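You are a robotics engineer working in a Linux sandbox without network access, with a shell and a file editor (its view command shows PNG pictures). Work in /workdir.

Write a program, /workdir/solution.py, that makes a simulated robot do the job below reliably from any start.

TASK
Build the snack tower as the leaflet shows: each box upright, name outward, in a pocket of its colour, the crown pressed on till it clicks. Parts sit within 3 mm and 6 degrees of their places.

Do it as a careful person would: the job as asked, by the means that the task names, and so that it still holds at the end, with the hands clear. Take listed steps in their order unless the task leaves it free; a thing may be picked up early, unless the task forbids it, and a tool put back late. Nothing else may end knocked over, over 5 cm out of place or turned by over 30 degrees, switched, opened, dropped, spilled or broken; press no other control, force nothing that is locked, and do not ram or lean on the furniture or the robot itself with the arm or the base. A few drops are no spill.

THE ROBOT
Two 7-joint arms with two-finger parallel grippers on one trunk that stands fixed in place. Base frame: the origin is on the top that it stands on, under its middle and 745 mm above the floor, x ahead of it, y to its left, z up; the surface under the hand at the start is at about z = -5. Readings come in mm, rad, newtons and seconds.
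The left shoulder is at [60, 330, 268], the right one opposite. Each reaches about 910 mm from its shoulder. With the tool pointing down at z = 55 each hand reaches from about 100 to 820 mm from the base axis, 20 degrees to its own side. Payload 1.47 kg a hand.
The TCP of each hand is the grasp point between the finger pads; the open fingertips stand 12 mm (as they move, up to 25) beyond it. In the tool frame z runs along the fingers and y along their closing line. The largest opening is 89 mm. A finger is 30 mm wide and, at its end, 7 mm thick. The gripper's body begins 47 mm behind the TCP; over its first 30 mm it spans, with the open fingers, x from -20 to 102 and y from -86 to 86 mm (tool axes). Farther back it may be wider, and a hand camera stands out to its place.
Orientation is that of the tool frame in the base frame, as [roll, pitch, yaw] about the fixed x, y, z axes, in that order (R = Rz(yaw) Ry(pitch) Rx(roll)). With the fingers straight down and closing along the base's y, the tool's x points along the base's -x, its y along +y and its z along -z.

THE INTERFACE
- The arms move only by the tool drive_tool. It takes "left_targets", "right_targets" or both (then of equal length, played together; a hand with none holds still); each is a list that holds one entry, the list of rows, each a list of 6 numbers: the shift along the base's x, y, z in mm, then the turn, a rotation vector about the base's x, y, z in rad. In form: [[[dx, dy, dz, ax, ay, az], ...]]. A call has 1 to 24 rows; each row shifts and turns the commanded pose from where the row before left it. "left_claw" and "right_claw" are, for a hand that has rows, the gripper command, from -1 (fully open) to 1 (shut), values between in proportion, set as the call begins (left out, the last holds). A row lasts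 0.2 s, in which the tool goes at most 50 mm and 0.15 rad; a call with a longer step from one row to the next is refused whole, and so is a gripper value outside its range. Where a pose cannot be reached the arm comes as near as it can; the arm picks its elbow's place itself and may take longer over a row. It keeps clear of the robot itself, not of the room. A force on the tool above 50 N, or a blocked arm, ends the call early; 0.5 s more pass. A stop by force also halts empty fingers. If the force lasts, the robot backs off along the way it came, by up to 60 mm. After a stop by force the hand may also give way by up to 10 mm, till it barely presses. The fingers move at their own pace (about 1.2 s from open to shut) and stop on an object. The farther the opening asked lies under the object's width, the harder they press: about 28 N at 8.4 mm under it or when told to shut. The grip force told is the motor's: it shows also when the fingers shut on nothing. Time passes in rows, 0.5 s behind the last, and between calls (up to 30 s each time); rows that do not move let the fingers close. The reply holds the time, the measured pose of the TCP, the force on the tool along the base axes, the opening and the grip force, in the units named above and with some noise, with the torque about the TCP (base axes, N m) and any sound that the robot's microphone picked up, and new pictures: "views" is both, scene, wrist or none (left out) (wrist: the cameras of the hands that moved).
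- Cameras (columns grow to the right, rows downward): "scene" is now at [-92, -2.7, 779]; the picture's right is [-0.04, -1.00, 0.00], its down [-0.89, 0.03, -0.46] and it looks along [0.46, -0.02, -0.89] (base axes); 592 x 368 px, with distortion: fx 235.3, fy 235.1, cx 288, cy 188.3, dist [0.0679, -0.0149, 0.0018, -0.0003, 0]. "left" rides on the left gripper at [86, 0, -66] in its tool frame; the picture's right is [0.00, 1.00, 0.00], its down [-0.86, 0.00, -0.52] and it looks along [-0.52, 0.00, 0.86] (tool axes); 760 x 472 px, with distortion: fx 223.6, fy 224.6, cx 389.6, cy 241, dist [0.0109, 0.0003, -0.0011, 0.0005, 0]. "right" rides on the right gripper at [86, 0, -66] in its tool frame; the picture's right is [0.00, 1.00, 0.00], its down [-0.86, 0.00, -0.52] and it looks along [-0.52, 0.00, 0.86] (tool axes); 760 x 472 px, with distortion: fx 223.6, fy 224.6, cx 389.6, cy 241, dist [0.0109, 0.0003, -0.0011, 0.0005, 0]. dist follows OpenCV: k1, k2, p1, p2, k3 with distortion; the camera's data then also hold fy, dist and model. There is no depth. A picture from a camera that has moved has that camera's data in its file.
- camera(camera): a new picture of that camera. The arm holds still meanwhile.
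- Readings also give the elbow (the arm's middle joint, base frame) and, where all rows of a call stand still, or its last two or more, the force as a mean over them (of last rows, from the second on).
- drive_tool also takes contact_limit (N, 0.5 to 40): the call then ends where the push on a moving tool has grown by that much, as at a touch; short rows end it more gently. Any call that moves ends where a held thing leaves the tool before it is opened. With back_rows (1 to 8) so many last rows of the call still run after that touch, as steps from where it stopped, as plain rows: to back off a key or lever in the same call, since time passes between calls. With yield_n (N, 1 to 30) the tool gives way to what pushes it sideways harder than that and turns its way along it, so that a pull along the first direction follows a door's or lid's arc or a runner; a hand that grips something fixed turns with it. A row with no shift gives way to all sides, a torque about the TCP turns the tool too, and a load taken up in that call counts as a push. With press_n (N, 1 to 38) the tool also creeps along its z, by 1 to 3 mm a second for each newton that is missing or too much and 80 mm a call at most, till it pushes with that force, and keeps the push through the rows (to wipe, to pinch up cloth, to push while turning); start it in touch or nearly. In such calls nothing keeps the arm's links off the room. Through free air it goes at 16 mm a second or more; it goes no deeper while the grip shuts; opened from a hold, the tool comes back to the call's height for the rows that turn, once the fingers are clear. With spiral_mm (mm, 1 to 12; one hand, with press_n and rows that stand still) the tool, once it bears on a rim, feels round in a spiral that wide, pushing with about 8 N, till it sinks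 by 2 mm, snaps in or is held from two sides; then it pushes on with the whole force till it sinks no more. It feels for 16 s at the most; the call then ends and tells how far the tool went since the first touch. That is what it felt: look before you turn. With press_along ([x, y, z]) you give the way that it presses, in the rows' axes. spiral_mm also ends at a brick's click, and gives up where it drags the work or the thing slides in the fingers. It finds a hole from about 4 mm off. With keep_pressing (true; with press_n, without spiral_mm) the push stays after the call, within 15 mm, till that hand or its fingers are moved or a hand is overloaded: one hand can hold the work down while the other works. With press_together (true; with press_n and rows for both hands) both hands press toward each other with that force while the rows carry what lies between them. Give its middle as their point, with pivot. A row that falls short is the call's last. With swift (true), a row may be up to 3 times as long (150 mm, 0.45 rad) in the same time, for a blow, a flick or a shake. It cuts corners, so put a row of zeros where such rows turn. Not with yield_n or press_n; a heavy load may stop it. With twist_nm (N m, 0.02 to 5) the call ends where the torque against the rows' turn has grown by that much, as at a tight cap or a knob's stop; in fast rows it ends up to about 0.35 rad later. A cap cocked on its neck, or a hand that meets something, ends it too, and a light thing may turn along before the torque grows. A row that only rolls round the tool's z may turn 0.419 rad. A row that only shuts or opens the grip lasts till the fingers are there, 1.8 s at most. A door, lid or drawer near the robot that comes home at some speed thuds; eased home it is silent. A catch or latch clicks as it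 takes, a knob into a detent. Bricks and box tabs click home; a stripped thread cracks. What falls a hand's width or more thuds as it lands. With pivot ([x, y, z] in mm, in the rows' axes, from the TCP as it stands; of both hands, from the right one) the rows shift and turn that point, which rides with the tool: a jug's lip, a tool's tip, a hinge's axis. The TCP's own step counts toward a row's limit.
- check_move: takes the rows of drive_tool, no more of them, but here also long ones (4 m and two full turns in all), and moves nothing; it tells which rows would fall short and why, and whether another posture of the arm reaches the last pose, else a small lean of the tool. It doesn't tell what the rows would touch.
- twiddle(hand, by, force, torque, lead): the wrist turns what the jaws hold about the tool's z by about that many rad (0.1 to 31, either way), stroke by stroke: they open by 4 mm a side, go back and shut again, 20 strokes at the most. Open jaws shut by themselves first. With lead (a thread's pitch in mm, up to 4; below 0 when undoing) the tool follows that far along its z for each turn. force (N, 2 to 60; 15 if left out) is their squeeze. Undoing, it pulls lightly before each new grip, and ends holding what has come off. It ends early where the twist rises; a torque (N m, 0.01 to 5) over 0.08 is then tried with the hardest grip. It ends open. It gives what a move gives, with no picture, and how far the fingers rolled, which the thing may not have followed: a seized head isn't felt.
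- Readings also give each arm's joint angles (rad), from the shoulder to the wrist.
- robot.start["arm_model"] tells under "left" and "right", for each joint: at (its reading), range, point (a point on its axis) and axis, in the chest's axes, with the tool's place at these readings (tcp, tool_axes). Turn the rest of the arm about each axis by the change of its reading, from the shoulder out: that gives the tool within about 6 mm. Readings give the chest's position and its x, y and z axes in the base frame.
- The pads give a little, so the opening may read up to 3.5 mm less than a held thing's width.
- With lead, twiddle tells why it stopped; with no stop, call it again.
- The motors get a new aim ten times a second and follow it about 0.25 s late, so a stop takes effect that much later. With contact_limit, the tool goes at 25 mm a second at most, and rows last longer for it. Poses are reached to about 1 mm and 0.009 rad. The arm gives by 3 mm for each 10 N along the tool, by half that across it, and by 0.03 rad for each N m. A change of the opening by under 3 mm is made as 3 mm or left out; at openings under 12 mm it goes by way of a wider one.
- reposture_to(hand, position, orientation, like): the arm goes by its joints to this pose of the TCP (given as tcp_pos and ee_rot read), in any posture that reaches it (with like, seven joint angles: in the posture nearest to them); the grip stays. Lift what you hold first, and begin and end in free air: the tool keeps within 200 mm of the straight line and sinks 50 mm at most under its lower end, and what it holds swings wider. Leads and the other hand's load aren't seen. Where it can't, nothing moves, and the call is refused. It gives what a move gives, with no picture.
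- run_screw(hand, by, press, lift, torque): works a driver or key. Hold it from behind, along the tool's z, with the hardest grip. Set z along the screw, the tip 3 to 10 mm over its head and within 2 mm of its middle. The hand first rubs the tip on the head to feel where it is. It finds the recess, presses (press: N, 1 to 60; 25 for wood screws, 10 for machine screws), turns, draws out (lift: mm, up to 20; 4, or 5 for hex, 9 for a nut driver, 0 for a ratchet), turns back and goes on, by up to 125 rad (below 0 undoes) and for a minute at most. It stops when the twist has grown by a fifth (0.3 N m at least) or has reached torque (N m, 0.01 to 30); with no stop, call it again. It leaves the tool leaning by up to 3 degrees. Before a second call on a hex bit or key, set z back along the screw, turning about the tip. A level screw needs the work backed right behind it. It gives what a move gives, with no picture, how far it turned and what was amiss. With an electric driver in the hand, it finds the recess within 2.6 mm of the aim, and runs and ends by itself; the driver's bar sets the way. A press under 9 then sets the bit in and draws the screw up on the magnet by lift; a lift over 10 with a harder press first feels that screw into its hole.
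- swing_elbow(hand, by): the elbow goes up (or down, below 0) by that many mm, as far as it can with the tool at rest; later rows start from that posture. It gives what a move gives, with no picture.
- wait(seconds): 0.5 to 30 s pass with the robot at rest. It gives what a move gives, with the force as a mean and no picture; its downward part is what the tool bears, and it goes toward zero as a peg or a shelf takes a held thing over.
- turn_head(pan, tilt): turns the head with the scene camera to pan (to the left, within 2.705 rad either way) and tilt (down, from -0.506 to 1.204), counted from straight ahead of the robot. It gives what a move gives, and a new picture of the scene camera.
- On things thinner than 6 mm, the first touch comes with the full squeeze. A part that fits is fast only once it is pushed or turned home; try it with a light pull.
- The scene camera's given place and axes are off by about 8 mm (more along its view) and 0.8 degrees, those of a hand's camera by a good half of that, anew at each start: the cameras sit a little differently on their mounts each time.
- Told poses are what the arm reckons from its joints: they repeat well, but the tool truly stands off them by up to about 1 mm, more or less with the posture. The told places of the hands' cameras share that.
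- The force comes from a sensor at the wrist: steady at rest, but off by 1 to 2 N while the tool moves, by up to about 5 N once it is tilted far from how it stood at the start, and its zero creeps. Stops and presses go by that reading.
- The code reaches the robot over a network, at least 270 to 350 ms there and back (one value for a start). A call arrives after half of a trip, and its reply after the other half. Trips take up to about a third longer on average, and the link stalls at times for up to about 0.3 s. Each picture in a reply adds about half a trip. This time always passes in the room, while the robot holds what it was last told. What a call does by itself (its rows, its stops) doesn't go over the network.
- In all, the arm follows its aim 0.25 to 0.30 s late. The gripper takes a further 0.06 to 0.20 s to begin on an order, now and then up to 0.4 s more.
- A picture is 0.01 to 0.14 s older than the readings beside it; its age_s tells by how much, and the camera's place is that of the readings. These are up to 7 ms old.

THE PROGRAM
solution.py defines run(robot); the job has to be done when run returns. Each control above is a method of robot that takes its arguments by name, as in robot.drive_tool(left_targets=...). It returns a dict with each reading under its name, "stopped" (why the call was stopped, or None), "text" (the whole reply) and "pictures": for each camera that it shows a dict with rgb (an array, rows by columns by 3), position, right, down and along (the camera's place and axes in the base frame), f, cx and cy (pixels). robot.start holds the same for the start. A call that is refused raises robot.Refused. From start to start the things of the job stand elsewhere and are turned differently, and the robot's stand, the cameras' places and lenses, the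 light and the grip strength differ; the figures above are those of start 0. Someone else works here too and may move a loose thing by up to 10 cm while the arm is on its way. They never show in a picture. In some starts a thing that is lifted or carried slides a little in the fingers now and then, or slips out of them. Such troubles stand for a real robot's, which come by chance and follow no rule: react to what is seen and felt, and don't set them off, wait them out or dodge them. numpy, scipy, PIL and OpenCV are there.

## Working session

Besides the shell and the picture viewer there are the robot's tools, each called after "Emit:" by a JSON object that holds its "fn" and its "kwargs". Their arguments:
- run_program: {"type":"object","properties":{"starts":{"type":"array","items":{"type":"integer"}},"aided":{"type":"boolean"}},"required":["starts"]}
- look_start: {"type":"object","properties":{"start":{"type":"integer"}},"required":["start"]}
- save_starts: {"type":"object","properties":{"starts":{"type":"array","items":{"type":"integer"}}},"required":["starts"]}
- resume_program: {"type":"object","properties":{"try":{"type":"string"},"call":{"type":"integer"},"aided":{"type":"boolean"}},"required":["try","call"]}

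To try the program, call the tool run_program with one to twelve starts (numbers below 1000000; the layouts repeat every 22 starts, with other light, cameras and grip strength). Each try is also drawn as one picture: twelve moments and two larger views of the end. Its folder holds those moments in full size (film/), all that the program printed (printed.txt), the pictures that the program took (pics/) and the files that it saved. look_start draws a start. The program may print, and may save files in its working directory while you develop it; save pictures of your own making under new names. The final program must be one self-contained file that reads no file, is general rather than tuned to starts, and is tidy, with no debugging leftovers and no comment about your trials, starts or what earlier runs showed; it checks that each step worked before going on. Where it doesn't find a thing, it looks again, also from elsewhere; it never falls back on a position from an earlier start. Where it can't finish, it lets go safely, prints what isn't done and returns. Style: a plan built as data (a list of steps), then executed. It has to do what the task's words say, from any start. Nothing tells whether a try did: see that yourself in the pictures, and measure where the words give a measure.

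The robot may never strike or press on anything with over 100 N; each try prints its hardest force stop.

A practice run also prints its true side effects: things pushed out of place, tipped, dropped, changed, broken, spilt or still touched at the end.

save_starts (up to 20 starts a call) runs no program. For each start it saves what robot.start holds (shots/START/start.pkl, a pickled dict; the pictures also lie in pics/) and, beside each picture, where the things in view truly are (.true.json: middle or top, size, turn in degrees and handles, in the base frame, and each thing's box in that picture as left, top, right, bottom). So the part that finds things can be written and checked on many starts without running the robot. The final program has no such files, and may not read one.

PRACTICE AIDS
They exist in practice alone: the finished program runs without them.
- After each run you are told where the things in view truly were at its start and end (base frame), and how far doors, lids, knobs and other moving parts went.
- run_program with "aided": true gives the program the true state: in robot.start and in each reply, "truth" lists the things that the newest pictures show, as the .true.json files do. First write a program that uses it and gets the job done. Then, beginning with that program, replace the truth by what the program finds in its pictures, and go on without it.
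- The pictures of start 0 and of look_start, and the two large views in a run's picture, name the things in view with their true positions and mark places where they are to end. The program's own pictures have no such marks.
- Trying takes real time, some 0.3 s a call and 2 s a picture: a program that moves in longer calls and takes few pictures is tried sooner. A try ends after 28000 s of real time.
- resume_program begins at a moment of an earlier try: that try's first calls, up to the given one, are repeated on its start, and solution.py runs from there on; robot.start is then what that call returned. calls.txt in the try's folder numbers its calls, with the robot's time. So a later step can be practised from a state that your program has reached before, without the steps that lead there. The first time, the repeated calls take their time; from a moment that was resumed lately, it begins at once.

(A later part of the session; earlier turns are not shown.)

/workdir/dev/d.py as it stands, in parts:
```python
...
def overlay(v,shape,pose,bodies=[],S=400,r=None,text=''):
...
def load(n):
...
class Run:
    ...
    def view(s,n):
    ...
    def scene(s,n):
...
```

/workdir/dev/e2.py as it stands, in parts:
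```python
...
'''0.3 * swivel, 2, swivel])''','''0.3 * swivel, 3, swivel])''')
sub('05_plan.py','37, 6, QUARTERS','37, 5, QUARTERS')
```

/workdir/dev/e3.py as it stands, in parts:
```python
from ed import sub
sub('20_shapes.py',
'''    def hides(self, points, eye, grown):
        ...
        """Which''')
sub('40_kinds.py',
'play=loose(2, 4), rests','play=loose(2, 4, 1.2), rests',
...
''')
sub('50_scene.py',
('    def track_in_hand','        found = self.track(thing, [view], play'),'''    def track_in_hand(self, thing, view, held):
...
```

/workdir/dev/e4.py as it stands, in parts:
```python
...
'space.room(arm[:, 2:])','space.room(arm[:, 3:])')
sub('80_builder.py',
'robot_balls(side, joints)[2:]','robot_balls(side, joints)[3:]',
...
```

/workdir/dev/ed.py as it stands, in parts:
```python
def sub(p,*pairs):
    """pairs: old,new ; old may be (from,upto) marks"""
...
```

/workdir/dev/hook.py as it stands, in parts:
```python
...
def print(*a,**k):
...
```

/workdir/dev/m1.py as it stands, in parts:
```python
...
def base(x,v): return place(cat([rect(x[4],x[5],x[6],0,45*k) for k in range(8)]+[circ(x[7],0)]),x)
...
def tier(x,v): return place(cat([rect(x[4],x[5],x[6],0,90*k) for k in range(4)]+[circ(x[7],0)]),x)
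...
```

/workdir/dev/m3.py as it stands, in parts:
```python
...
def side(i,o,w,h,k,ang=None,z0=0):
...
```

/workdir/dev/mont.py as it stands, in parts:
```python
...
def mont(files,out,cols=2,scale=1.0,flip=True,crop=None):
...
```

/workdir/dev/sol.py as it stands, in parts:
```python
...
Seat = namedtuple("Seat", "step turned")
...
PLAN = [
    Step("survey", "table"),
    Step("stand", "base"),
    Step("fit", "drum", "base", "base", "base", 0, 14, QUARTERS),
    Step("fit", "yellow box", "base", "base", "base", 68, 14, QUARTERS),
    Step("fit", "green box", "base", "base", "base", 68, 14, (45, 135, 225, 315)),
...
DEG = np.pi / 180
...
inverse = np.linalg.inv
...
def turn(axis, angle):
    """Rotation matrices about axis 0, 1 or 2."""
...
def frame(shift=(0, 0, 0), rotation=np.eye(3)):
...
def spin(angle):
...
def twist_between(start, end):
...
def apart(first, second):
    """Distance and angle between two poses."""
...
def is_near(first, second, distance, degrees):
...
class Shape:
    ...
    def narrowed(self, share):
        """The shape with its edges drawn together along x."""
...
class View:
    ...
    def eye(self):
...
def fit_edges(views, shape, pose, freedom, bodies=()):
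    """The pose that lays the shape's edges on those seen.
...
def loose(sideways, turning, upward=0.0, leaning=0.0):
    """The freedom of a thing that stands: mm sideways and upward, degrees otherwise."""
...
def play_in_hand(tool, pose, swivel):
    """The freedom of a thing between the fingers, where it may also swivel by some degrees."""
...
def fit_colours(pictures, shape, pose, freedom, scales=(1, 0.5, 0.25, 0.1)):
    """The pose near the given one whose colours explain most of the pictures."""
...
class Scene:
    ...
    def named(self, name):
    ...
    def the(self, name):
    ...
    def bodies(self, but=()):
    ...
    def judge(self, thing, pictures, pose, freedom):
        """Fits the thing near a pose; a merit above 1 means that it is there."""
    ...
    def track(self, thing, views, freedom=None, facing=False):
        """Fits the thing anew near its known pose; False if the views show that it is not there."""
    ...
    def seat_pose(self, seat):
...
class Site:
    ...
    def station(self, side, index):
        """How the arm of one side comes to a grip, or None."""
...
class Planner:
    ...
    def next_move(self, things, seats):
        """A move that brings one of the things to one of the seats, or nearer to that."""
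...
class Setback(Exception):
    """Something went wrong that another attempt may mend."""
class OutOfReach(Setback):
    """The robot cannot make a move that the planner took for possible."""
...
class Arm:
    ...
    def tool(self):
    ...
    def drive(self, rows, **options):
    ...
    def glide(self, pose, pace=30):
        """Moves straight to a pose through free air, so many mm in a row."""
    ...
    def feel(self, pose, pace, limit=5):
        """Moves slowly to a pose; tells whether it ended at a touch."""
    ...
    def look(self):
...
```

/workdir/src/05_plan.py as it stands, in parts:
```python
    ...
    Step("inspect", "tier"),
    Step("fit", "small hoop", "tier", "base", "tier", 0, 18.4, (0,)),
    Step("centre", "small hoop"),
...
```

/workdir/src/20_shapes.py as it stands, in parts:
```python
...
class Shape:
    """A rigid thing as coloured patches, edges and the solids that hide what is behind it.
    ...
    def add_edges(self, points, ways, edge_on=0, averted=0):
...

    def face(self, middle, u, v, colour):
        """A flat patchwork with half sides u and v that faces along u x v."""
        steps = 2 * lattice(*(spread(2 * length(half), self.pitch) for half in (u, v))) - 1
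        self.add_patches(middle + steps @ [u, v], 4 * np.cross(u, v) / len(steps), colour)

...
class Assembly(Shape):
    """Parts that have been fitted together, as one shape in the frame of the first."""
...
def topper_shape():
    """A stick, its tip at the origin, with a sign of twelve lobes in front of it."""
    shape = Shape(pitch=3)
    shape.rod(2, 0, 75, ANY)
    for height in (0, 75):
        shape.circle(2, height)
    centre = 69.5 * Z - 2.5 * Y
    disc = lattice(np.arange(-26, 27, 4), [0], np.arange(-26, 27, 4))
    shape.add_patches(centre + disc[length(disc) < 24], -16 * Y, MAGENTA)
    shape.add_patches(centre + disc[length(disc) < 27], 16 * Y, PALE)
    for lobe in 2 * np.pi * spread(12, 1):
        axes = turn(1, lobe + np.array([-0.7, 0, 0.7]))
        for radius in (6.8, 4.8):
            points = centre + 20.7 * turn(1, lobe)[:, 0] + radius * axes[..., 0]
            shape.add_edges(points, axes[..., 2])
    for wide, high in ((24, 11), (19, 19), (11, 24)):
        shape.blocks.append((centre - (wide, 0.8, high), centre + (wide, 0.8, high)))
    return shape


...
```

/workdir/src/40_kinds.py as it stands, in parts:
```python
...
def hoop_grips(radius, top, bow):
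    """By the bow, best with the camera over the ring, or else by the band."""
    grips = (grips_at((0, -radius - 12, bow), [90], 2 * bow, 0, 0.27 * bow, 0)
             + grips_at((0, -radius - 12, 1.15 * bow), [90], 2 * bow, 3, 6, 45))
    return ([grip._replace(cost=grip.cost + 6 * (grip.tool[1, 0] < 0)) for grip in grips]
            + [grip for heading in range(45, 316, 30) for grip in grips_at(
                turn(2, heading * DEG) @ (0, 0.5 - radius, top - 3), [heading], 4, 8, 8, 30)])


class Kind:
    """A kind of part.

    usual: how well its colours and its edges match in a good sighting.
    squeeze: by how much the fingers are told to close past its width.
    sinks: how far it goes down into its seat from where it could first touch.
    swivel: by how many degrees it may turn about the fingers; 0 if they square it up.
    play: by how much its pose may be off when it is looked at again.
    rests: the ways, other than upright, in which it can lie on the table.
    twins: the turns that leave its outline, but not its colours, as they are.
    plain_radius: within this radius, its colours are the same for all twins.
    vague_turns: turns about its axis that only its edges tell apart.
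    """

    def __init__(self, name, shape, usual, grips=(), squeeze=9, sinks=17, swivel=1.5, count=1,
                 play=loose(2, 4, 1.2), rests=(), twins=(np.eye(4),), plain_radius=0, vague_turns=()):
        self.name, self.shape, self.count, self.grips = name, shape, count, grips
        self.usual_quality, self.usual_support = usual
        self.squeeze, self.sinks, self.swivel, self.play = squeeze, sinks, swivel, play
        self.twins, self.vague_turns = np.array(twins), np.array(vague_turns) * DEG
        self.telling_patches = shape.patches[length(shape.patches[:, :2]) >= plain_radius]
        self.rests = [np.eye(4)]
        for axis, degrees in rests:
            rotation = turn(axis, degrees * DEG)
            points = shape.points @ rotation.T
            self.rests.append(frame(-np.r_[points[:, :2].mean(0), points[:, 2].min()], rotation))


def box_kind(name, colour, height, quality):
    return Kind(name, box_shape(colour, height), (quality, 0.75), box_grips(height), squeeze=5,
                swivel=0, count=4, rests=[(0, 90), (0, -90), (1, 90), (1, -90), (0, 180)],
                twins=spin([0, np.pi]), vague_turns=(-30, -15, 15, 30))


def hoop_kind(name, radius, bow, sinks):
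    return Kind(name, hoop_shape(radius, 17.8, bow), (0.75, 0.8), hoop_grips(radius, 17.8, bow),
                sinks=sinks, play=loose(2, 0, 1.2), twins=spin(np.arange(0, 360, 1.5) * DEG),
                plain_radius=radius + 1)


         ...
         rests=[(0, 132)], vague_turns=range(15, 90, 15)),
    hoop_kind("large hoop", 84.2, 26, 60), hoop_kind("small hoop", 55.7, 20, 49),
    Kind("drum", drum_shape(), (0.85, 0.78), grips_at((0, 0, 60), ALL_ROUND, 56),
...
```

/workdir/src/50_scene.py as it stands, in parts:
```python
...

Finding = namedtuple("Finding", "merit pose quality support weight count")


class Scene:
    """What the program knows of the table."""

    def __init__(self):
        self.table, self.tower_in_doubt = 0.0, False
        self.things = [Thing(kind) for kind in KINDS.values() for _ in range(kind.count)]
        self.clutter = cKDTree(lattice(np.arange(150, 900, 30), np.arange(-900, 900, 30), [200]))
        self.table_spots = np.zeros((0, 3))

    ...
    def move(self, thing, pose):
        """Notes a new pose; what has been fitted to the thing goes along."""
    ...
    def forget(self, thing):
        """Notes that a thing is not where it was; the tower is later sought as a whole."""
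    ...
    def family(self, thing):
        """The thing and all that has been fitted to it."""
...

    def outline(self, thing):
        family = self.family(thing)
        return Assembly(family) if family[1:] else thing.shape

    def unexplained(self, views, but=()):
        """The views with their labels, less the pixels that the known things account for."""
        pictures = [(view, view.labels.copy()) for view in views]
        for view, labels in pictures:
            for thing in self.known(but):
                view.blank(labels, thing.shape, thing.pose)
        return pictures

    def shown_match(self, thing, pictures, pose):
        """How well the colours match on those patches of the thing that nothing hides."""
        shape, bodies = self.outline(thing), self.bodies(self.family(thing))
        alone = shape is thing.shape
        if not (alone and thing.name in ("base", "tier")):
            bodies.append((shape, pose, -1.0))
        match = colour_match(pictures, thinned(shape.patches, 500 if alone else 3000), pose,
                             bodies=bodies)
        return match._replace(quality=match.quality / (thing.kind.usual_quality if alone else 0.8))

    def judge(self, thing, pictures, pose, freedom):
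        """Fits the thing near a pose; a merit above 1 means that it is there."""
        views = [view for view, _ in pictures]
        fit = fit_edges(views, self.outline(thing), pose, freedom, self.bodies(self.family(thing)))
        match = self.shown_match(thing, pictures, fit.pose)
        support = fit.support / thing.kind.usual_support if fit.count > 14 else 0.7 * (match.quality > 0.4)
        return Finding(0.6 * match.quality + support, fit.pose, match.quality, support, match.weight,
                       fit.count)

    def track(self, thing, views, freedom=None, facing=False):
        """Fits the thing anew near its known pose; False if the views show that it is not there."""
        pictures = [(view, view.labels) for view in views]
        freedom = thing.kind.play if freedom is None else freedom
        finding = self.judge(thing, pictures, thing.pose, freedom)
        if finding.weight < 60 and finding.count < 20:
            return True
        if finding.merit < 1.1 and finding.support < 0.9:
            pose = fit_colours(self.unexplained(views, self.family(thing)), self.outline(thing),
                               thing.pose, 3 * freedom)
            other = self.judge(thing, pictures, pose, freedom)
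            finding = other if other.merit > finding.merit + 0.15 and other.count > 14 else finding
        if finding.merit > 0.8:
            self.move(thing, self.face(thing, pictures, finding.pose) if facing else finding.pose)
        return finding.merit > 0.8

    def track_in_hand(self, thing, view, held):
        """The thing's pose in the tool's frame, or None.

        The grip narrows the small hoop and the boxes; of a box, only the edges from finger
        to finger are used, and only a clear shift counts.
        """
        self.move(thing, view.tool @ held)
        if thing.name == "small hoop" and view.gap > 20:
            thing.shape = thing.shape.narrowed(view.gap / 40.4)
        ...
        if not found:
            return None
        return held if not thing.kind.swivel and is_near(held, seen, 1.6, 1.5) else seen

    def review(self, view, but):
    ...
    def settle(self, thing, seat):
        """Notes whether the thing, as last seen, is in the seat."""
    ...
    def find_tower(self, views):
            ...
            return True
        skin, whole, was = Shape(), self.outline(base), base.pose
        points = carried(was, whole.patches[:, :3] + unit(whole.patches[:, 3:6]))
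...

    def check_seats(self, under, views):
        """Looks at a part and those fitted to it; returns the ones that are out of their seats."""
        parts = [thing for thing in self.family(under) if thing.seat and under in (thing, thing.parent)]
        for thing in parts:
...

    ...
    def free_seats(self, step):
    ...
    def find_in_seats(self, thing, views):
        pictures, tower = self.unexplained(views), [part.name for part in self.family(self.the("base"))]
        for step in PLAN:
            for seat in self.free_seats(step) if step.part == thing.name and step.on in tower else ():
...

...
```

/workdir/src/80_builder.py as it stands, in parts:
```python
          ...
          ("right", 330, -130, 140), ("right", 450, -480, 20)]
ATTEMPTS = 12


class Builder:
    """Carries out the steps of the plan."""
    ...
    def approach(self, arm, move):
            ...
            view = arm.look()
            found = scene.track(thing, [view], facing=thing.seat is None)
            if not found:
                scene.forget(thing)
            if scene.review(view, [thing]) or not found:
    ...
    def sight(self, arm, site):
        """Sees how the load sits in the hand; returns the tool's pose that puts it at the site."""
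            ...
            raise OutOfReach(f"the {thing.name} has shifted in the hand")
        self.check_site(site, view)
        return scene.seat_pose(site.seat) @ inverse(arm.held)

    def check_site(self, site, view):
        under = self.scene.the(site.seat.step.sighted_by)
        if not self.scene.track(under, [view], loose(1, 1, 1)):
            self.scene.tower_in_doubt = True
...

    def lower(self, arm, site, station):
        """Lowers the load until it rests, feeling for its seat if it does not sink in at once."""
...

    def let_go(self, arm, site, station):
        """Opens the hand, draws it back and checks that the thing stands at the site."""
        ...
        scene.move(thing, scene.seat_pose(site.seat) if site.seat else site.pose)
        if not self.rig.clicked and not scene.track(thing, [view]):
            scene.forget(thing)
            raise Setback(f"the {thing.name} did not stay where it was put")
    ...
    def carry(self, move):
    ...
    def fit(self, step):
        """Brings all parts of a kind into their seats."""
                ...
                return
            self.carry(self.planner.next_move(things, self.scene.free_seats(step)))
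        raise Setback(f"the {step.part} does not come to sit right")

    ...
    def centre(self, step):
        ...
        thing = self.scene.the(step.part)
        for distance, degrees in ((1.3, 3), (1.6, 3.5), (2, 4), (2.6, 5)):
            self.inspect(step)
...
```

```bash
cd /workdir/dev && cat > t32.py <<'E'
from d import *
np.set_printoptions(precision=1)
def tw(a,b):t=twist_between(a,b);R=a[:3,:3];return np.r_[t[:3]@R,t[3:]@R/DEG].round(1)
ims=[]
for s,N in ((11,(119,120,121)),(6,(132,133,134))):
    R=Run(f'019_start{s}');sc=R.scene(N[-1]);V=[R.view(n) for n in N];t=sc.the('small hoop');tier=sc.the('tier')
    was=tier.pose;sc.track(tier,V,loose(1.5,3,1.5,.7));print(tw(was,tier.pose))
    seat=sc.seat_pose(Seat(PLAN[11],0))
    for k in range(3):
        f=sc.judge(t,[(v,v.labels) for v in V],seat@frame(1.3*Z),loose(2,0,1,.5));print(s,'m%.2f q%.2f s%.2f w%d n%d'%(f.merit,f.quality,f.support,f.weight,f.count),tw(seat,f.pose))
    ims+=[overlay(v,t.shape,f.pose,sc.bodies([t]),480,text=str(s)) for v in V]
mont(ims,'/tmp/a.png',cols=3,flip=False)
E
OMP_NUM_THREADS=1 python3 t32.py
```

```text
[-0.3 -0.6 -0.5 -0.2  0.2  0.2]
11 m0.64 q-0.01 s0.64 w3361 n365 [-0.5 -1.4  2.9 -0.1  0.2 -0. ]
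11 m0.62 q-0.03 s0.64 w3177 n366 [-0.5 -1.4  2.9 -0.1  0.2 -0. ]
11 m0.63 q-0.02 s0.64 w3280 n367 [-0.5 -1.4  3.  -0.1  0.2 -0. ]
[-0.2 -0.1  1.4 -0.2  0.1 -0.1]
6 m1.27 q0.65 s0.88 w2898 n297 [ 1.1  3.3  0.6 -0.1  0.4  0. ]
6 m1.27 q0.68 s0.86 w2985 n307 [ 1.1  3.2  0.8 -0.1  0.4 -0. ]
6 m1.25 q0.62 s0.88 w2998 n296 [ 1.1  3.3  0.6 -0.1  0.4 -0. ]
```

View /tmp/a.png

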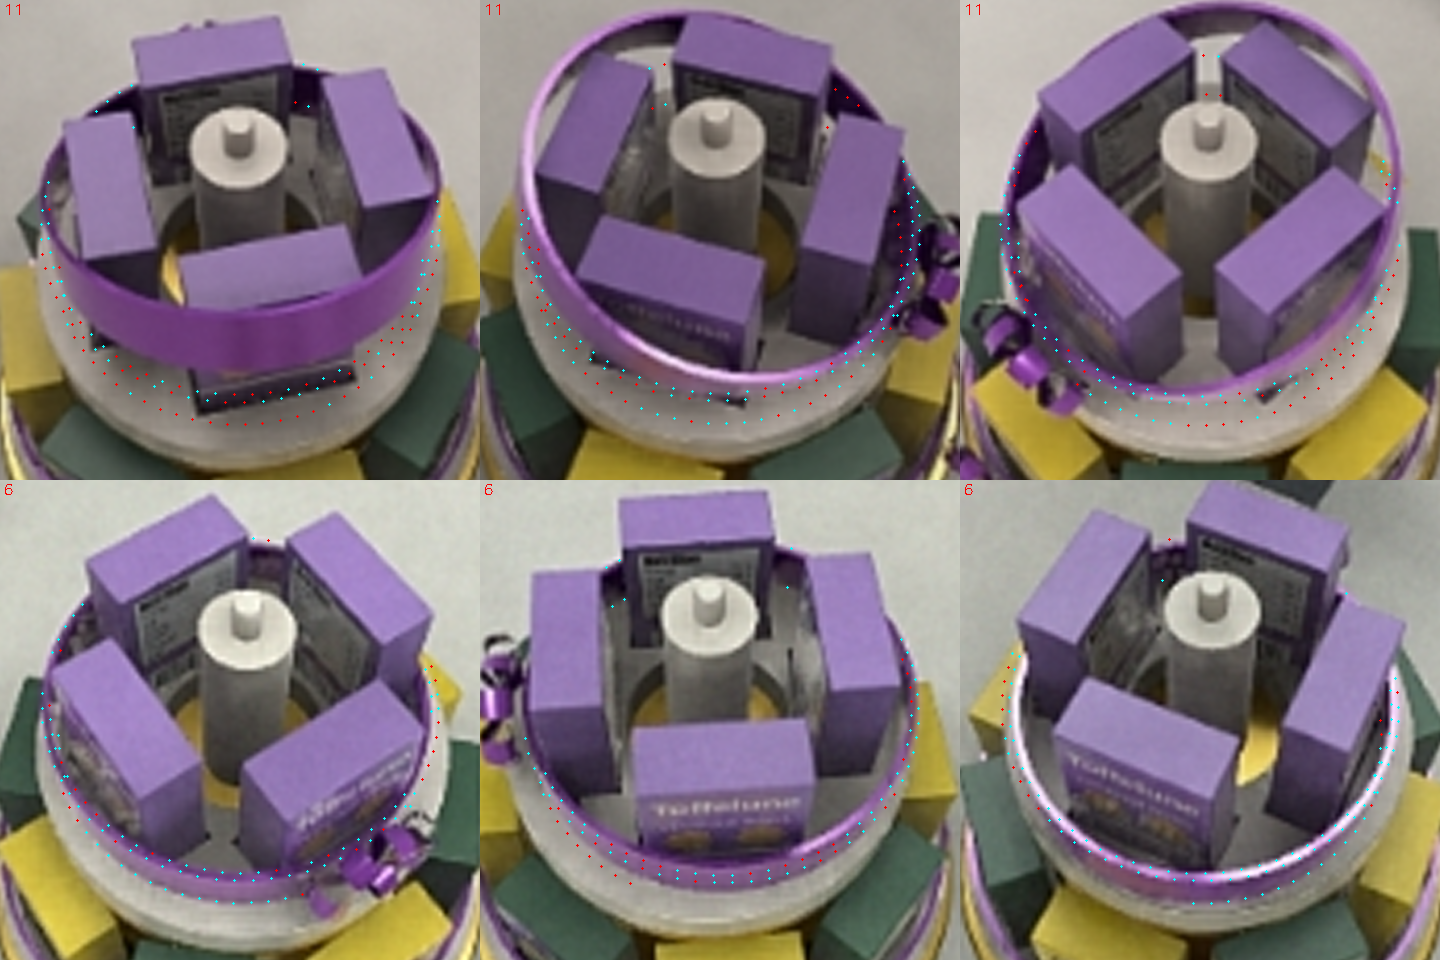

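```bash
cd /workdir/dev && cat > t33.py <<'E'
from d import *
np.set_printoptions(precision=1)
def tw(a,b):t=twist_between(a,b);R=a[:3,:3];return np.r_[t[:3]@R,t[3:]@R/DEG].round(1)
ims=[]
for s,n in ((11,117),(6,130),(0,118)):
    R=Run(f'019_start{s}');sc=R.scene(n+1);v=R.view(n);t=sc.the('small hoop')
    i,a,b=R.V[n]['tracked'][0];t.pose=b
    print(s,tw(sc.seat_pose(Seat(PLAN[11],0)),b),[ (x.seat.turned,tw(sc.seat_pose(x.seat),x.pose)) for x in sc.named('purple box')])
    for k in (n,n+1):print([(x['centre'],x['yaw'],x['tilt']) for x in R.V[k]['truth'] if x['name'][:3] in('coc','upp')])
    ims+=[overlay(v,t.shape.narrowed(v.gap/40.4),b,sc.bodies([t]),520,text=str(s))]
mont(ims,'/tmp/a.png',cols=3,flip=False)
import json
for n in (5,7,20):
  for f in glob.glob(f'/workdir/shots/{n}/pics/*.true.json'):
    J=json.load(open(f));J=J if isinstance(J,list) else J['things']
    print([x for x in J if 'ribbon' in x['name']])
E
OMP_NUM_THREADS=1 python3 t33.py | cut -c1-420
```

```text
11 [-0.4  0.7 54.8 -0.4  0.1 -0.2] [(180, array([-0.6,  0.1,  0.3, -0.3,  0.2, -0.8])), (0, array([-0.4,  0.4,  0.4,  0.1, -0. ,  0.1])), (90, array([-0.2, -0.4,  0.4, -0.2, -0.1, -0.5])), (270, array([-0.4, -0.4,  0.4, -0.8,  0.5,  0. ]))]
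[([334.0, -10.0, 132.0], 101.0, 0), ([298.0, -16.0, 127.0], -79.0, 0), ([341.0, -46.0, 127.0], 10.0, 0), ([327.0, 26.0, 127.0], -169.0, 0), ([370.0, -3.0, 127.0], 101.0, 0)]
[([334.0, -9.0, 132.0], 101.0, 0), ([299.0, -16.0, 127.0], -79.0, 0), ([341.0, -44.0, 128.0], 11.0, 4), ([328.0, 26.0, 128.0], -169.0, 1), ([369.0, -2.0, 128.0], 101.0, 4)]
6 [-0.5  0.5 54.5 -0.2 -0.1  0.3] [(0, array([ 0.2, -0.6,  0.3,  0.2,  0.1,  0.3])), (180, array([ 0.6, -1. ,  0.3, -0.9, -0.2, -0.1])), (270, array([ 0.4, -0.6,  0.2, -0.4,  0.2,  0.1])), (90, array([-0. , -0.3,  0.2, -0.7, -0.5,  0.2]))]
[([326.0, -224.0, 133.0], -85.0, 0), ([363.0, -221.0, 128.0], 94.0, 0), ([329.0, -261.0, 128.0], 5.0, 0), ([289.0, -227.0, 128.0], -85.0, 0), ([323.0, -187.0, 128.0], -176.0, 0)]
[([326.0, -224.0, 133.0], -86.0, 0), ([363.0, -222.0, 128.0], 95.0, 0), ([329.0, -261.0, 128.0], 4.0, 0), ([290.0, -227.0, 128.0], -86.0, 0), ([323.0, -188.0, 128.0], -176.0, 0)]
0 [-0.4 -0.9 54.8 -0.7 -0.1 -0.3] [(0, array([ 0.6,  0.1,  0.3,  0.2, -0.1, -0.2])), (90, array([ 0.3,  0.1,  0.4, -0.3, -0.7,  0.1])), (180, array([-0.5, -0.7,  0.4, -0.7, -0. , -0.4])), (270, array([-0.7, -0.6,  0.4, -0.8,  0.6,  0.3]))]
[([293.0, 8.0, 129.0], 16.0, 0), ([303.0, -28.0, 124.0], 16.0, 0), ([283.0, 43.0, 124.0], -164.0, 0), ([329.0, 17.0, 124.0], 106.0, 0), ([258.0, -3.0, 124.0], -74.0, 0)]
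[([293.0, 7.0, 129.0], 16.0, 0), ([303.0, -28.0, 124.0], 16.0, 0), ([283.0, 42.0, 124.0], -164.0, 0), ([329.0, 18.0, 124.0], 106.0, 0), ([258.0, -3.0, 124.0], -74.0, 0)]
[{'name': 'large ribbon hoop', 'centre': [314.0, -610.0, 11.0], 'size': [170.0, 182.0, 38.0], 'yaw': -82.0, 'tilt': 0, 'foot_top_z': [-8.0, 30.0]}, {'name': 'small ribbon hoop', 'centre': [526.0, -707.0, 6.0], 'size': [112.0, 125.0, 29.0], 'yaw': -78.0, 'tilt': 0, 'foot_top_z': [-8.0, 21.0], 'box': [275, 126, 296, 138]}]
[{'name': 'large ribbon hoop', 'centre': [314.0, -610.0, 11.0], 'size': [170.0, 182.0, 38.0], 'yaw': -82.0, 'tilt': 0, 'foot_top_z': [-8.0, 30.0], 'box': [247, 32, 360, 174]}, {'name': 'small ribbon hoop', 'centre': [526.0, -707.0, 6.0], 'size': [112.0, 125.0, 29.0], 'yaw': -78.0, 'tilt': 0, 'foot_top_z': [-8.0, 21.0], 'box': [249, 204, 308, 259]}]
[{'name': 'large ribbon hoop', 'centre': [314.0, -610.0, 11.0], 'size': [170.0, 182.0, 38.0], 'yaw': -82.0, 'tilt': 0, 'foot_top_z': [-8.0, 30.0], 'box': [-7, 33, 29, 127]}, {'name': 'small ribbon hoop', 'centre': [526.0, -707.0, 6.0], 'size': [112.0, 125.0, 29.0], 'yaw': -78.0, 'tilt': 0, 'foot_top_z': [-8.0, 21.0], 'box': [-3, 185, 52, 250]}]
[{'name': 'small ribbon hoop', 'centre': [348.0, -720.0, 8.0], 'size': [112.0, 125.0, 29.0], 'yaw': -74.0, 'tilt': 0, 'foot_top_z': [-7.0, 22.0], 'box': [312, 147, 333, 169]}]
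[{'name': 'small ribbon hoop', 'centre': [348.0, -720.0, 8.0], 'size': [112.0, 125.0, 29.0], 'yaw': -74.0, 'tilt': 0, 'foot_top_z': [-7.0, 22.0]}]
[{'name': 'small ribbon hoop', 'centre': [348.0, -720.0, 8.0], 'size': [112.0, 125.0, 29.0], 'yaw': -74.0, 'tilt': 0, 'foot_top_z': [-7.0, 22.0]}]
[{'name': 'large ribbon hoop', 'centre': [236.0, -186.0, 12.0], 'size': [170.0, 182.0, 38.0], 'yaw': -16.0, 'tilt': 0, 'foot_top_z': [-7.0, 31.0], 'box': [342, 178, 396, 224]}, {'name': 'small ribbon hoop', 'centre': [538.0, -258.0, 8.0], 'size': [112.0, 125.0, 29.0], 'yaw': -74.0, 'tilt': 0, 'foot_top_z': [-7.0, 23.0], 'box': [380, 124, 411, 151]}]
[{'name': 'large ribbon hoop', 'centre': [236.0, -186.0, 12.0], 'size': [170.0, 182.0, 38.0], 'yaw': -16.0, 'tilt': 0, 'foot_top_z': [-7.0, 31.0], 'box': [238, -2, 378, 129]}, {'name': 'small ribbon hoop', 'centre': [538.0, -258.0, 8.0], 'size': [112.0, 125.0, 29.0], 'yaw': -74.0, 'tilt': 0, 'foot_top_z': [-7.0, 23.0], 'box': [279, 215, 334, 268]}]
[{'name': 'large ribbon hoop', 'centre': [236.0, -186.0, 12.0], 'size': [170.0, 182.0, 38.0], 'yaw': -16.0, 'tilt': 0, 'foot_top_z': [-7.0, 31.0], 'box': [-9, -9, 117, 119]}, {'name': 'small ribbon hoop', 'centre': [538.0, -258.0, 8.0], 'size': [112.0, 125.0, 29.0], 'yaw': -74.0, 'tilt': 0, 'foot_top_z': [-7.0, 23.0], 'box': [68, 217, 156, 275]}]
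```

View /tmp/a.png

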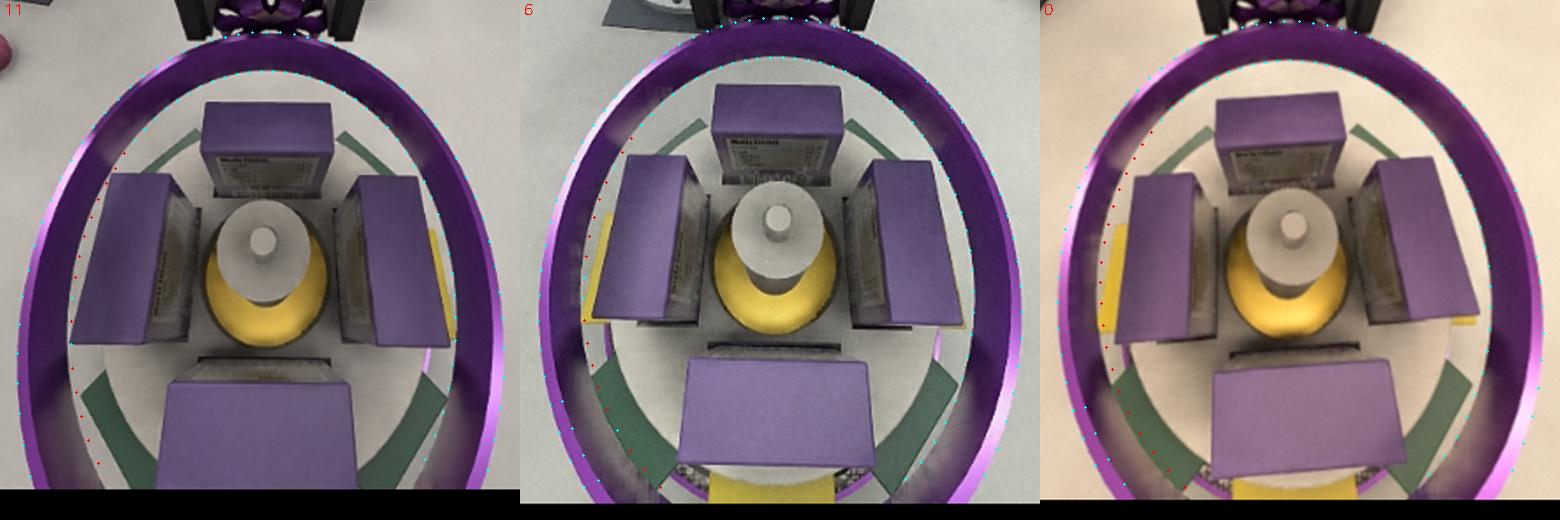

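```bash
cd /workdir/dev && cat > t34.py <<'E'
from d import *
np.set_printoptions(precision=1)
def tw(a,b):t=twist_between(a,b);R=a[:3,:3];return np.r_[t[:3]@R,t[3:]@R/DEG].round(1)
for d in sorted(glob.glob('/workdir/runs/019*')):
  R=Run(d.split('/')[-1])
  for n,l in enumerate(R.V):
    st=l['state']['arms'][l['side']]
    if l['by']!='sight' or st['load'] not in(3,) or R.V[n-1]['by']!='sight':continue
    held=R.V[n-1]['state']['arms'][l['side']]['held']
    sc=R.scene(n);v=R.view(n);t=sc.things[st['load']];p=v.tool@held;o=[]
    for sh in np.arange(.88,1.01,.01):
        f=fit_edges([v],t.shape.narrowed(sh),p,play_in_hand(v.tool,p,1.5),sc.bodies([t]));o.append((f.support,sh,tw(p,f.pose),f.count))
    o.sort(key=lambda x:-x[0])
    print(d[-7:],n,'gap %.1f'%v.gap,' | '.join('s%.2f sh%.2f %s n%d'%x for x in o[:2]),'used',tw(p,l['tracked'][0][2]))
E
OMP_NUM_THREADS=1 python3 t34.py | sed 's/  */ /g'
```

```text
_start0 118 gap 36.8 s0.78 sh0.91 [-0.5 1.2 1. 0.2 -0.1 0.4] n124 | s0.76 sh0.92 [-0.5 1.4 0.2 -1. -0.4 0.6] n124 used [-0.5 1.3 0.9 -0.1 -0.2 0.5]
_start1 140 gap 36.8 s0.75 sh0.92 [-0.3 1. 0.2 -1. -0.1 0.3] n115 | s0.73 sh0.89 [-1.3 0.3 0.9 1.1 0.3 1. ] n115 used [-0.3 1.2 0.8 -0.6 0.2 0.2]
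start10 120 gap 36.4 s0.74 sh0.91 [-0.2 0.9 -0.5 -1.5 -0. 0.2] n117 | s0.72 sh0.90 [-0.2 0.7 0.3 -0.4 0.1 0.1] n117 used [-0.2 0.9 0.2 -0.8 0.1 0.1]
start11 117 gap 34.8 s0.81 sh0.88 [ 1. 0.8 -1.2 -2.4 -0.4 -0.7] n112 | s0.72 sh0.89 [ 1. 0.4 -2.2 -2.6 -0.4 -0.7] n113 used [ 0.9 0.8 0.2 -0.8 -0.2 -0.7]
start15 111 gap 36.0 s0.81 sh0.90 [-0.3 1. 0.6 -0.2 -0.2 0.4] n122 | s0.80 sh0.89 [-0.3 0.7 1.3 0.8 -0.1 0.3] n123 used [-0.3 0.9 1.2 0.4 -0.2 0.3]
_start3 131 gap 36.8 s0.80 sh0.92 [-0.8 1. 0.5 -0.7 0.1 0.7] n128 | s0.79 sh0.91 [-0.8 0.7 1.4 0.6 0.2 0.6] n128 used [-0.8 0.8 1.2 0.3 0.3 0.6]
_start6 130 gap 36.4 s0.83 sh0.91 [ 0.1 1. 0.2 -0.6 -0.2 -0. ] n124 | s0.81 sh0.90 [ 0.2 0.8 1.1 0.6 0. -0.1] n125 used [ 0.2 0.8 1. 0.4 -0. -0.1]
_start9 128 gap 36.1 s0.78 sh0.90 [-0.7 1. -0.1 -1.1 -0.2 0.7] n114 | s0.77 sh0.89 [-0.6 0.8 0.7 0.1 0. 0.5] n114 used [-0.7 1.1 0.4 -0.9 -0.3 0.7]
```

```bash
cd /workdir/dev && cat > t35.py <<'E'
from d import *
ims=[]
for s,n in ((6,130),(6,129)):
    R=Run(f'019_start{s}');sc=R.scene(n+1);v=R.view(n);t=sc.the('small hoop')
    i,a,b=R.V[n]['tracked'][0];t.pose=b
    ims+=[overlay(v,t.shape.narrowed(v.gap/40.4),b,sc.bodies([t]),800,text=str(s))]
    print(inverse(b)@v.eye[:,3])
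mont(ims,'/tmp/a.png',cols=2,flip=False)
E
OMP_NUM_THREADS=1 python3 t35.py
```

```text
[  2.43  20.56 107.82   1.  ]
[  2.29  20.82 107.74   1.  ]
```

View /tmp/a.png

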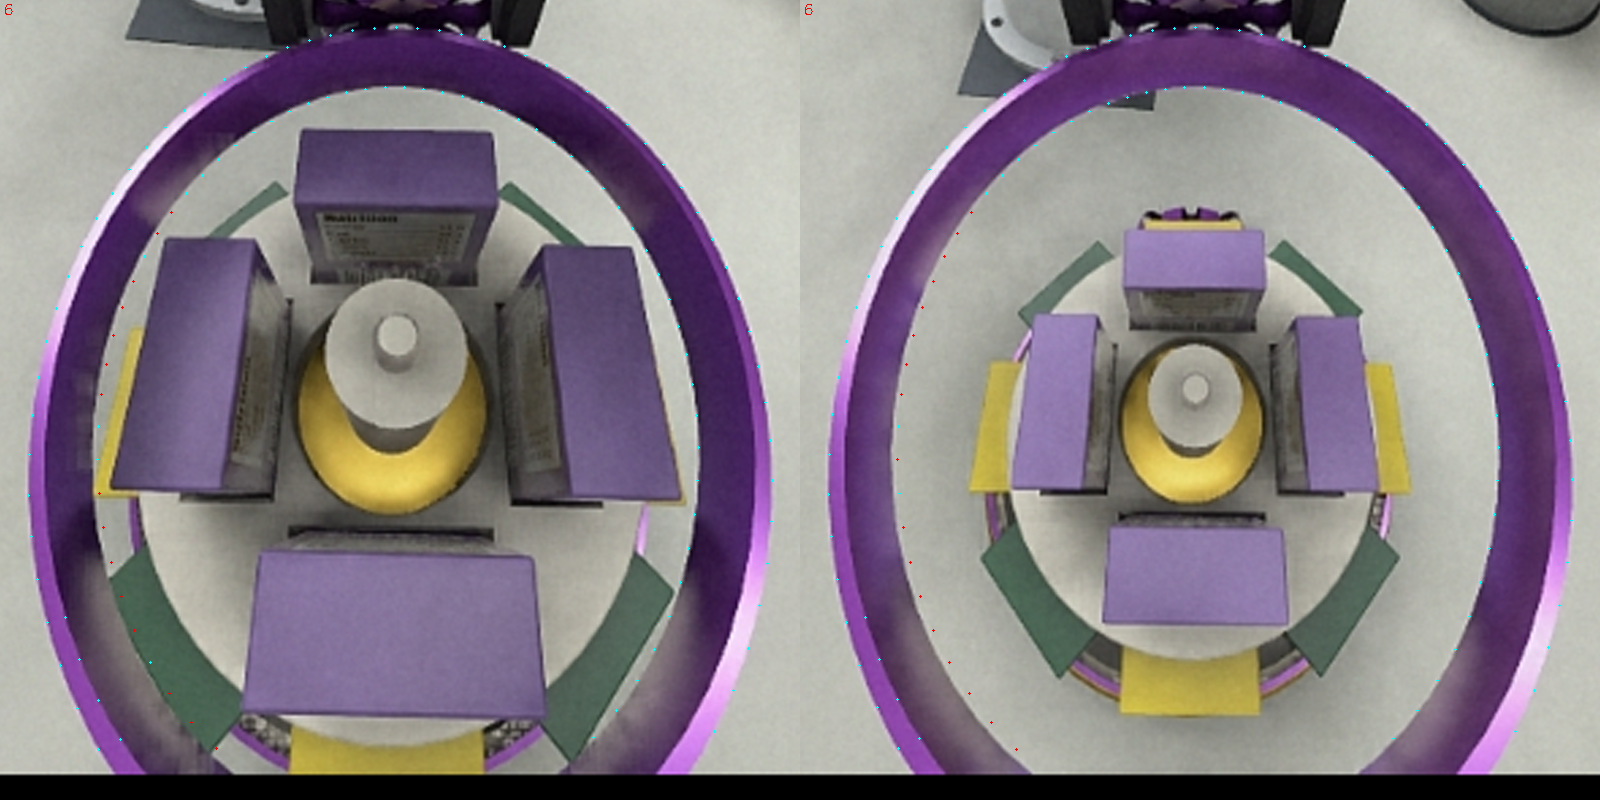

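```bash
cd /workdir/dev && cat > e5.py <<'E'
from ed import sub
sub('20_shapes.py','''        for radius in (6.8, 4.8):
            points = centre + 20.7 * turn(1, lobe)[:, 0] + radius * axes[..., 0]
            shape.add_edges(points, axes[..., 2])
''','''        for radius, facing in ((6.8, Y), (4.8, Y), (6.8, -Y)):
            points = centre + 20.7 * turn(1, lobe)[:, 0] + radius * axes[..., 0]
            shape.add_edges(points, axes[..., 2], averted=facing + 0.12 * Z)
''')
sub('05_plan.py','0, 18.4, (0,))','0, 19.5, (0,))')
sub('40_kinds.py','''(0, -radius - 12, bow)''','''(0, -radius - 14, bow)''','(0, -radius - 12, 1.15 * bow)','(0, -radius - 14, 1.15 * bow)',
'def hoop_kind(name, radius, bow, sinks):','def hoop_kind(name, radius, bow, squeeze, sinks):',
'''                sinks=sinks, play=loose(2, 0, 1.2), twins=spin(np.arange(0, 360, 1.5) * DEG),
''','''                squeeze, sinks, play=loose(2, 0, 1.2), twins=spin(np.arange(0, 360, 1.5) * DEG),
''','84.2, 26, 60)','84.2, 26, 9, 60)','55.7, 20, 49)','55.7, 20, 6, 48)')
sub('50_scene.py',
('    def outline(self, thing):','    def unexplained'),'''    def unit_of(self, thing):
        """The thing and the parts that sit directly on it, which are sighted together."""
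        return [thing] + [other for other in self.things if other.parent is thing]

    def outline(self, thing):
        parts = self.unit_of(thing)
        return Assembly(parts) if parts[1:] else thing.shape

''',
'shape, bodies = self.outline(thing), self.bodies(self.family(thing))','shape, bodies = self.outline(thing), self.bodies(self.unit_of(thing))',
'pose, freedom, self.bodies(self.family(thing)))','pose, freedom, self.bodies(self.unit_of(thing)))',
'Shape(), self.outline(base), base.pose','Shape(), Assembly(self.family(base)), base.pose',
('Finding = namedtuple','class Scene'),'''class Finding(namedtuple("Finding", "pose quality support weight count")):
    """A fitted pose: how well the colours of so many pixels and so many edge points bear it out."""

    @property
    def merit(self):
        return 0.6 * min(self.quality, 1.3) + self.support

    @property
    def is_credible(self):
        return self.support > 0.45 and (self.merit > 0.8 or self.weight < 80)


''',
'''        return Finding(0.6 * match.quality + support, fit.pose, match.quality, support, match.weight,
                       fit.count)
''','''        return Finding(fit.pose, match.quality, support, match.weight, fit.count)
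''',
('        if finding.weight < 60 and finding.count < 20:','    def track_in_hand'),'''        if finding.count < 20 and (finding.weight < 60 or thing.seat and finding.quality > -0.2):
            return True
        if finding.merit < 1.1 and finding.support < 0.9:
            pose = fit_colours(self.unexplained(views, self.family(thing)), self.outline(thing),
                               thing.pose, 3 * freedom)
            other = self.judge(thing, pictures, pose, freedom)
            if other.merit > finding.merit + 0.15 and other.support > finding.support and other.count > 14:
                finding = other
        if finding.is_credible:
            self.move(thing, self.face(thing, pictures, finding.pose) if facing else finding.pose)
        return finding.is_credible

''',
('        The grip narrows the small hoop','        self.move(thing, view.tool @ held)'),'''        The grip narrows the small hoop and the boxes, so only a clear shift of these counts;
        of a box, only the edges from finger to finger are used.
        """
''',
'''        return held if not thing.kind.swivel and is_near(held, seen, 1.6, 1.5) else seen
''','''        return held if is_near(held, seen, *thing.kind.blur) else seen
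''',
('        parts = [thing for thing in self.family(under) if thing.seat and under in','    def face'),'''        parts = [thing for thing in self.family(self.the("base")) if thing.seat
                 and (under in (thing, thing.parent) or thing is under.parent and thing.name == "tier")]
        for thing in parts:
            seat, is_bare = thing.seat, not self.family(thing)[1:]
            if is_bare:
                self.move(thing, self.seat_pose(seat))
            if not self.track(thing, views, loose(1.7, 3, 1.5, 0.7), len(thing.kind.twins) == 2):
                self.forget(thing)
            elif is_bare:
                self.settle(thing, seat)
        return [thing for thing in parts if thing.seat is None]

''',
'''        pictures, tower = self.unexplained(views), [part.name for part in self.family(self.the("base"))]
''','''        pictures = [(view, view.labels) for view in views]
        tower = [part.name for part in self.family(self.the("base"))]
''')
sub('40_kinds.py','''    play: by how much its pose''','''    blur: the shift in the hand (mm, degrees) that cannot be told from the dent of the grip.
    play: by how much its pose''',
'''                 play=loose(2, 4, 1.2), rests=(), twins=(np.eye(4),), plain_radius=0, vague_turns=()):
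        self.name, self.shape, self.count, self.grips = name, shape, count, grips
''','''                 blur=(0, 0), play=loose(2, 4, 1.2), rests=(), twins=(np.eye(4),), plain_radius=0,
                 vague_turns=()):
        self.name, self.shape, self.count, self.grips, self.blur = name, shape, count, grips, blur
''','''                twins=spin([0, np.pi]), vague_turns=(-30''','''                blur=(1.6, 1.5), twins=spin([0, np.pi]), vague_turns=(-30''',
'bow, squeeze, sinks):','bow, squeeze, sinks, blur):','                plain_radius=radius + 1)','                blur=blur, plain_radius=radius + 1)',
'''26, 9, 60), hoop_kind''','''26, 9, 60, (0, 0)),
    hoop_kind''','20, 6, 48)','20, 6, 48, (3, 2.5))')
sub('80_builder.py','ATTEMPTS = 12\n','''ATTEMPTS = 12
NUDGES = [(0, 0), (0, 0), (0, 1.3), (0, -1.3), (1.3, 0), (-1.3, 0), (1.5, 1.5), (-1.5, -1.5),
          (1.5, -1.5), (-1.5, 1.5), (0, 2.7), (0, -2.7), (2.7, 0), (-2.7, 0)]
''',
('    def lower(self','    def let_go'),'''    def sink(self, arm, tool):
        """Lowers the load from just above its seat; tells whether it went all the way in."""
        thing = arm.load
        arm.feel(frame((thing.kind.sinks - 4) * Z) @ tool, 1.2, 3)
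        if "hoop" in thing.name:
            arm.feel(frame((thing.kind.sinks - 14) * Z) @ tool, 2, 3)
            held = self.scene.track_in_hand(thing, arm.look(), arm.held)
            if held is None or apart(held, arm.held)[1] > 3 * DEG:
                return False
        if arm.tool[2, 3] < tool[2, 3] + thing.kind.sinks - 2.5:
            arm.feel(frame(-4 * Z) @ tool, 2, 4)
        if thing.name in ("drum", "tier") and arm.tool[2, 3] > tool[2, 3] + 4.5:
            arm.drive([np.zeros(6)] * 3, press_n=8, spiral_mm=4, press_along=[0, 0, -1])
            arm.aim = arm.tool[:3, 3]
        return arm.tool[2, 3] < tool[2, 3] + 4.5

    def lower(self, arm, site, station):
        """Lowers the load until it rests; if it misses its seat, tries again a little to each side."""
        thing = arm.load
        above = frame(((thing.kind.sinks if site.seat or thing.name == "topper" else 2) + 6) * Z)
        tool = self.sight(arm, site)
        if not is_near(tool, station.tool, 15, 20):
            raise Setback(f"the {thing.name} has shifted in the hand")
        arm.feel(above @ tool, 5)
        for nudge in NUDGES:
            tool = frame(site.pose[:3, :2] @ nudge) @ self.sight(arm, site)
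            if not is_near(frame(arm.aim, arm.tool[:3, :3]), above @ tool, 0.3, 0.5):
                arm.glide(frame(np.r_[tool[:2, 3], arm.aim[2]], tool[:3, :3]))
            if site.seat is None:
                arm.feel(frame(-4 * Z) @ tool, 2, 4)
            if site.seat is None or self.sink(arm, tool):
                return
            arm.glide(above @ tool)
        raise OutOfReach(f"the {thing.name} does not go down")

''',
'''        if not self.rig.clicked and not scene.track(thing, [view]):
''','''        is_hidden = site.seat and "hoop" in thing.name
        if not (is_hidden or self.rig.clicked or scene.track(thing, [view])):
''',
'''            found = scene.track(thing, [view], facing=thing.seat is None)
            if not found:
''','''            if thing.seat:
                self.check_site(thing.seat, view)
            found = thing.seat or scene.track(thing, [view], facing=True)
            if not found:
''',
'''        self.check_site(site, view)
        return scene''','''        self.check_site(site.seat, view)
        return scene''','''            self.check_site(site, view)''','''            self.check_site(site.seat, view)''',
'''    def check_site(self, site, view):
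        under = self.scene.the(site.seat.step.sighted_by)
''','''    def check_site(self, seat, view):
        under = self.scene.the(seat.step.sighted_by)
''',
'((1.3, 3), (1.6, 3.5), (2, 4), (2.6, 5))','((1.8, 3.5), (2, 4), (2.3, 5), (2.7, 5.5))',
'''            self.carry(self.planner.next_move(things, self.scene.free_seats(step)))
''','''            move = self.planner.next_move(things, self.scene.free_seats(step))
            if move is None:
                self.scene.forget(things[0])
            self.carry(move)
''')
E
python3 e5.py && cd .. && ./build.sh && cd dev && cat t10.py t11.py; grep -h "feel (2, 4)" -B3 ../runs/019_start*/trace.txt | grep -A2 "track \(crown\|purple box\)" | grep feel | awk '{print}' | sed 's/.*True \[//; s/\].*//' | awk '{printf "%s ", $3}'
```

```text
from d import *
for n in map(int,sys.argv[1:]):
    log=pickle.load(open(f'surv/{n}.pkl','rb'));L={'left':Lens(),'right':Lens()};V=views_of(log,L);t0=time.time()
    V=[V[i+j+k] for i in (2,6,10,14) for j in (0,1) for k in (0,2)]
    sc=Scene();o=[];det=sc.detect
    def detect(name,*a):
        det(name,*a);F=sc.findings;good=[f for f in F if f.merit>1.1]or F[:1];bad=[f for f in F if f.merit<=1.1]
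        o.append(name[:3]+' '+'/'.join('%d,%d'%(100*f.quality,100*f.support) for f in good[-1:]+bad[:1]))
    sc.detect=detect;sc.read_survey(V);f=sc.findings[0];o.append('top %d,%d'%(100*f.quality,100*f.support))
    for t in log[0]['reply']['truth']:
        if t['name'] not in NM:continue
        th=[x for x in sc.named(NM[t['name']]) if x.pose is not None];m=90 if 'box' not in t['name'] and 'hoop' not in t['name'] else 360
        d,a=min([apart(x.pose,truepose(t)) for x in th]+[(999,0)]);a=abs((a/DEG+m/2)%m-m/2)
        if d>3 or a>4:o.append('BAD %s %d %d'%(t['name'],d,a))
    print(n,' | '.join(o),round(time.time()-t0),[t.name for t in sc.things if t.pose is None],[t.name for t in sc.things if not t.faced],flush=True)
    pickle.dump((sc.table,[t.pose for t in sc.things],sc.clutter.data),open(f'surv/things{n}.pkl','wb'));cv2.imwrite(f'/tmp/m{n}.png',mapof(sc,text=str(n)))
from d import *
def scene_of(n):
    sc=Scene();sc.table,P,sc.clutter=pickle.load(open(f'surv/things{n}.pkl','rb'))
    for t,p in zip(sc.things,P):sc.move(t,p)
    return sc
for n in map(int,sys.argv[1:]):
    log,L,V,P,names=load(n);sc=scene_of(n);views=[V[i+j+k] for i in (2,6,10,14) for j in (0,1) for k in (0,2)]
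    points = survey_points(views, sc.table)
    robot = np.concatenate([view.balls for view in views[::2]])
    for centre in np.unique(robot, axis=0):
        points = points[length(points - centre[:3]) > centre[3] + 25]
    ours = cKDTree(np.r_[sc.points(), TRUNK_POINTS])
    sc.clutter = solid_clutter(points[ours.query(points)[0] > 25], sc.table)
    pickle.dump((sc.table,[t.pose for t in sc.things],sc.clutter),open(f'surv/things{n}.pkl','wb'));cv2.imwrite(f'/tmp/m{n}.png',mapof(sc,text=str(n)))
4.5 18. 18.9 False 4.3 4.1 4.5 4.8 5.3 2. 4.9 5.1 5.7 False 5.2 6.3 5. 4) 4.4 3.8 4.8 False 4.5 5.3 5.9 3.4 4.7 18.8 18.8 4.7 4.7 3.8 5. 5.8 18.7 5.4 5.3 20.2 3.4 3.2 6.5 4.4 False 7.5 20.7 20.7 5.9 5.7 4.5 4.5 4.9 False 3.7 5.7 6.2 3.3 4) 4. 4.8 False 4.2 3.9 5. 
```

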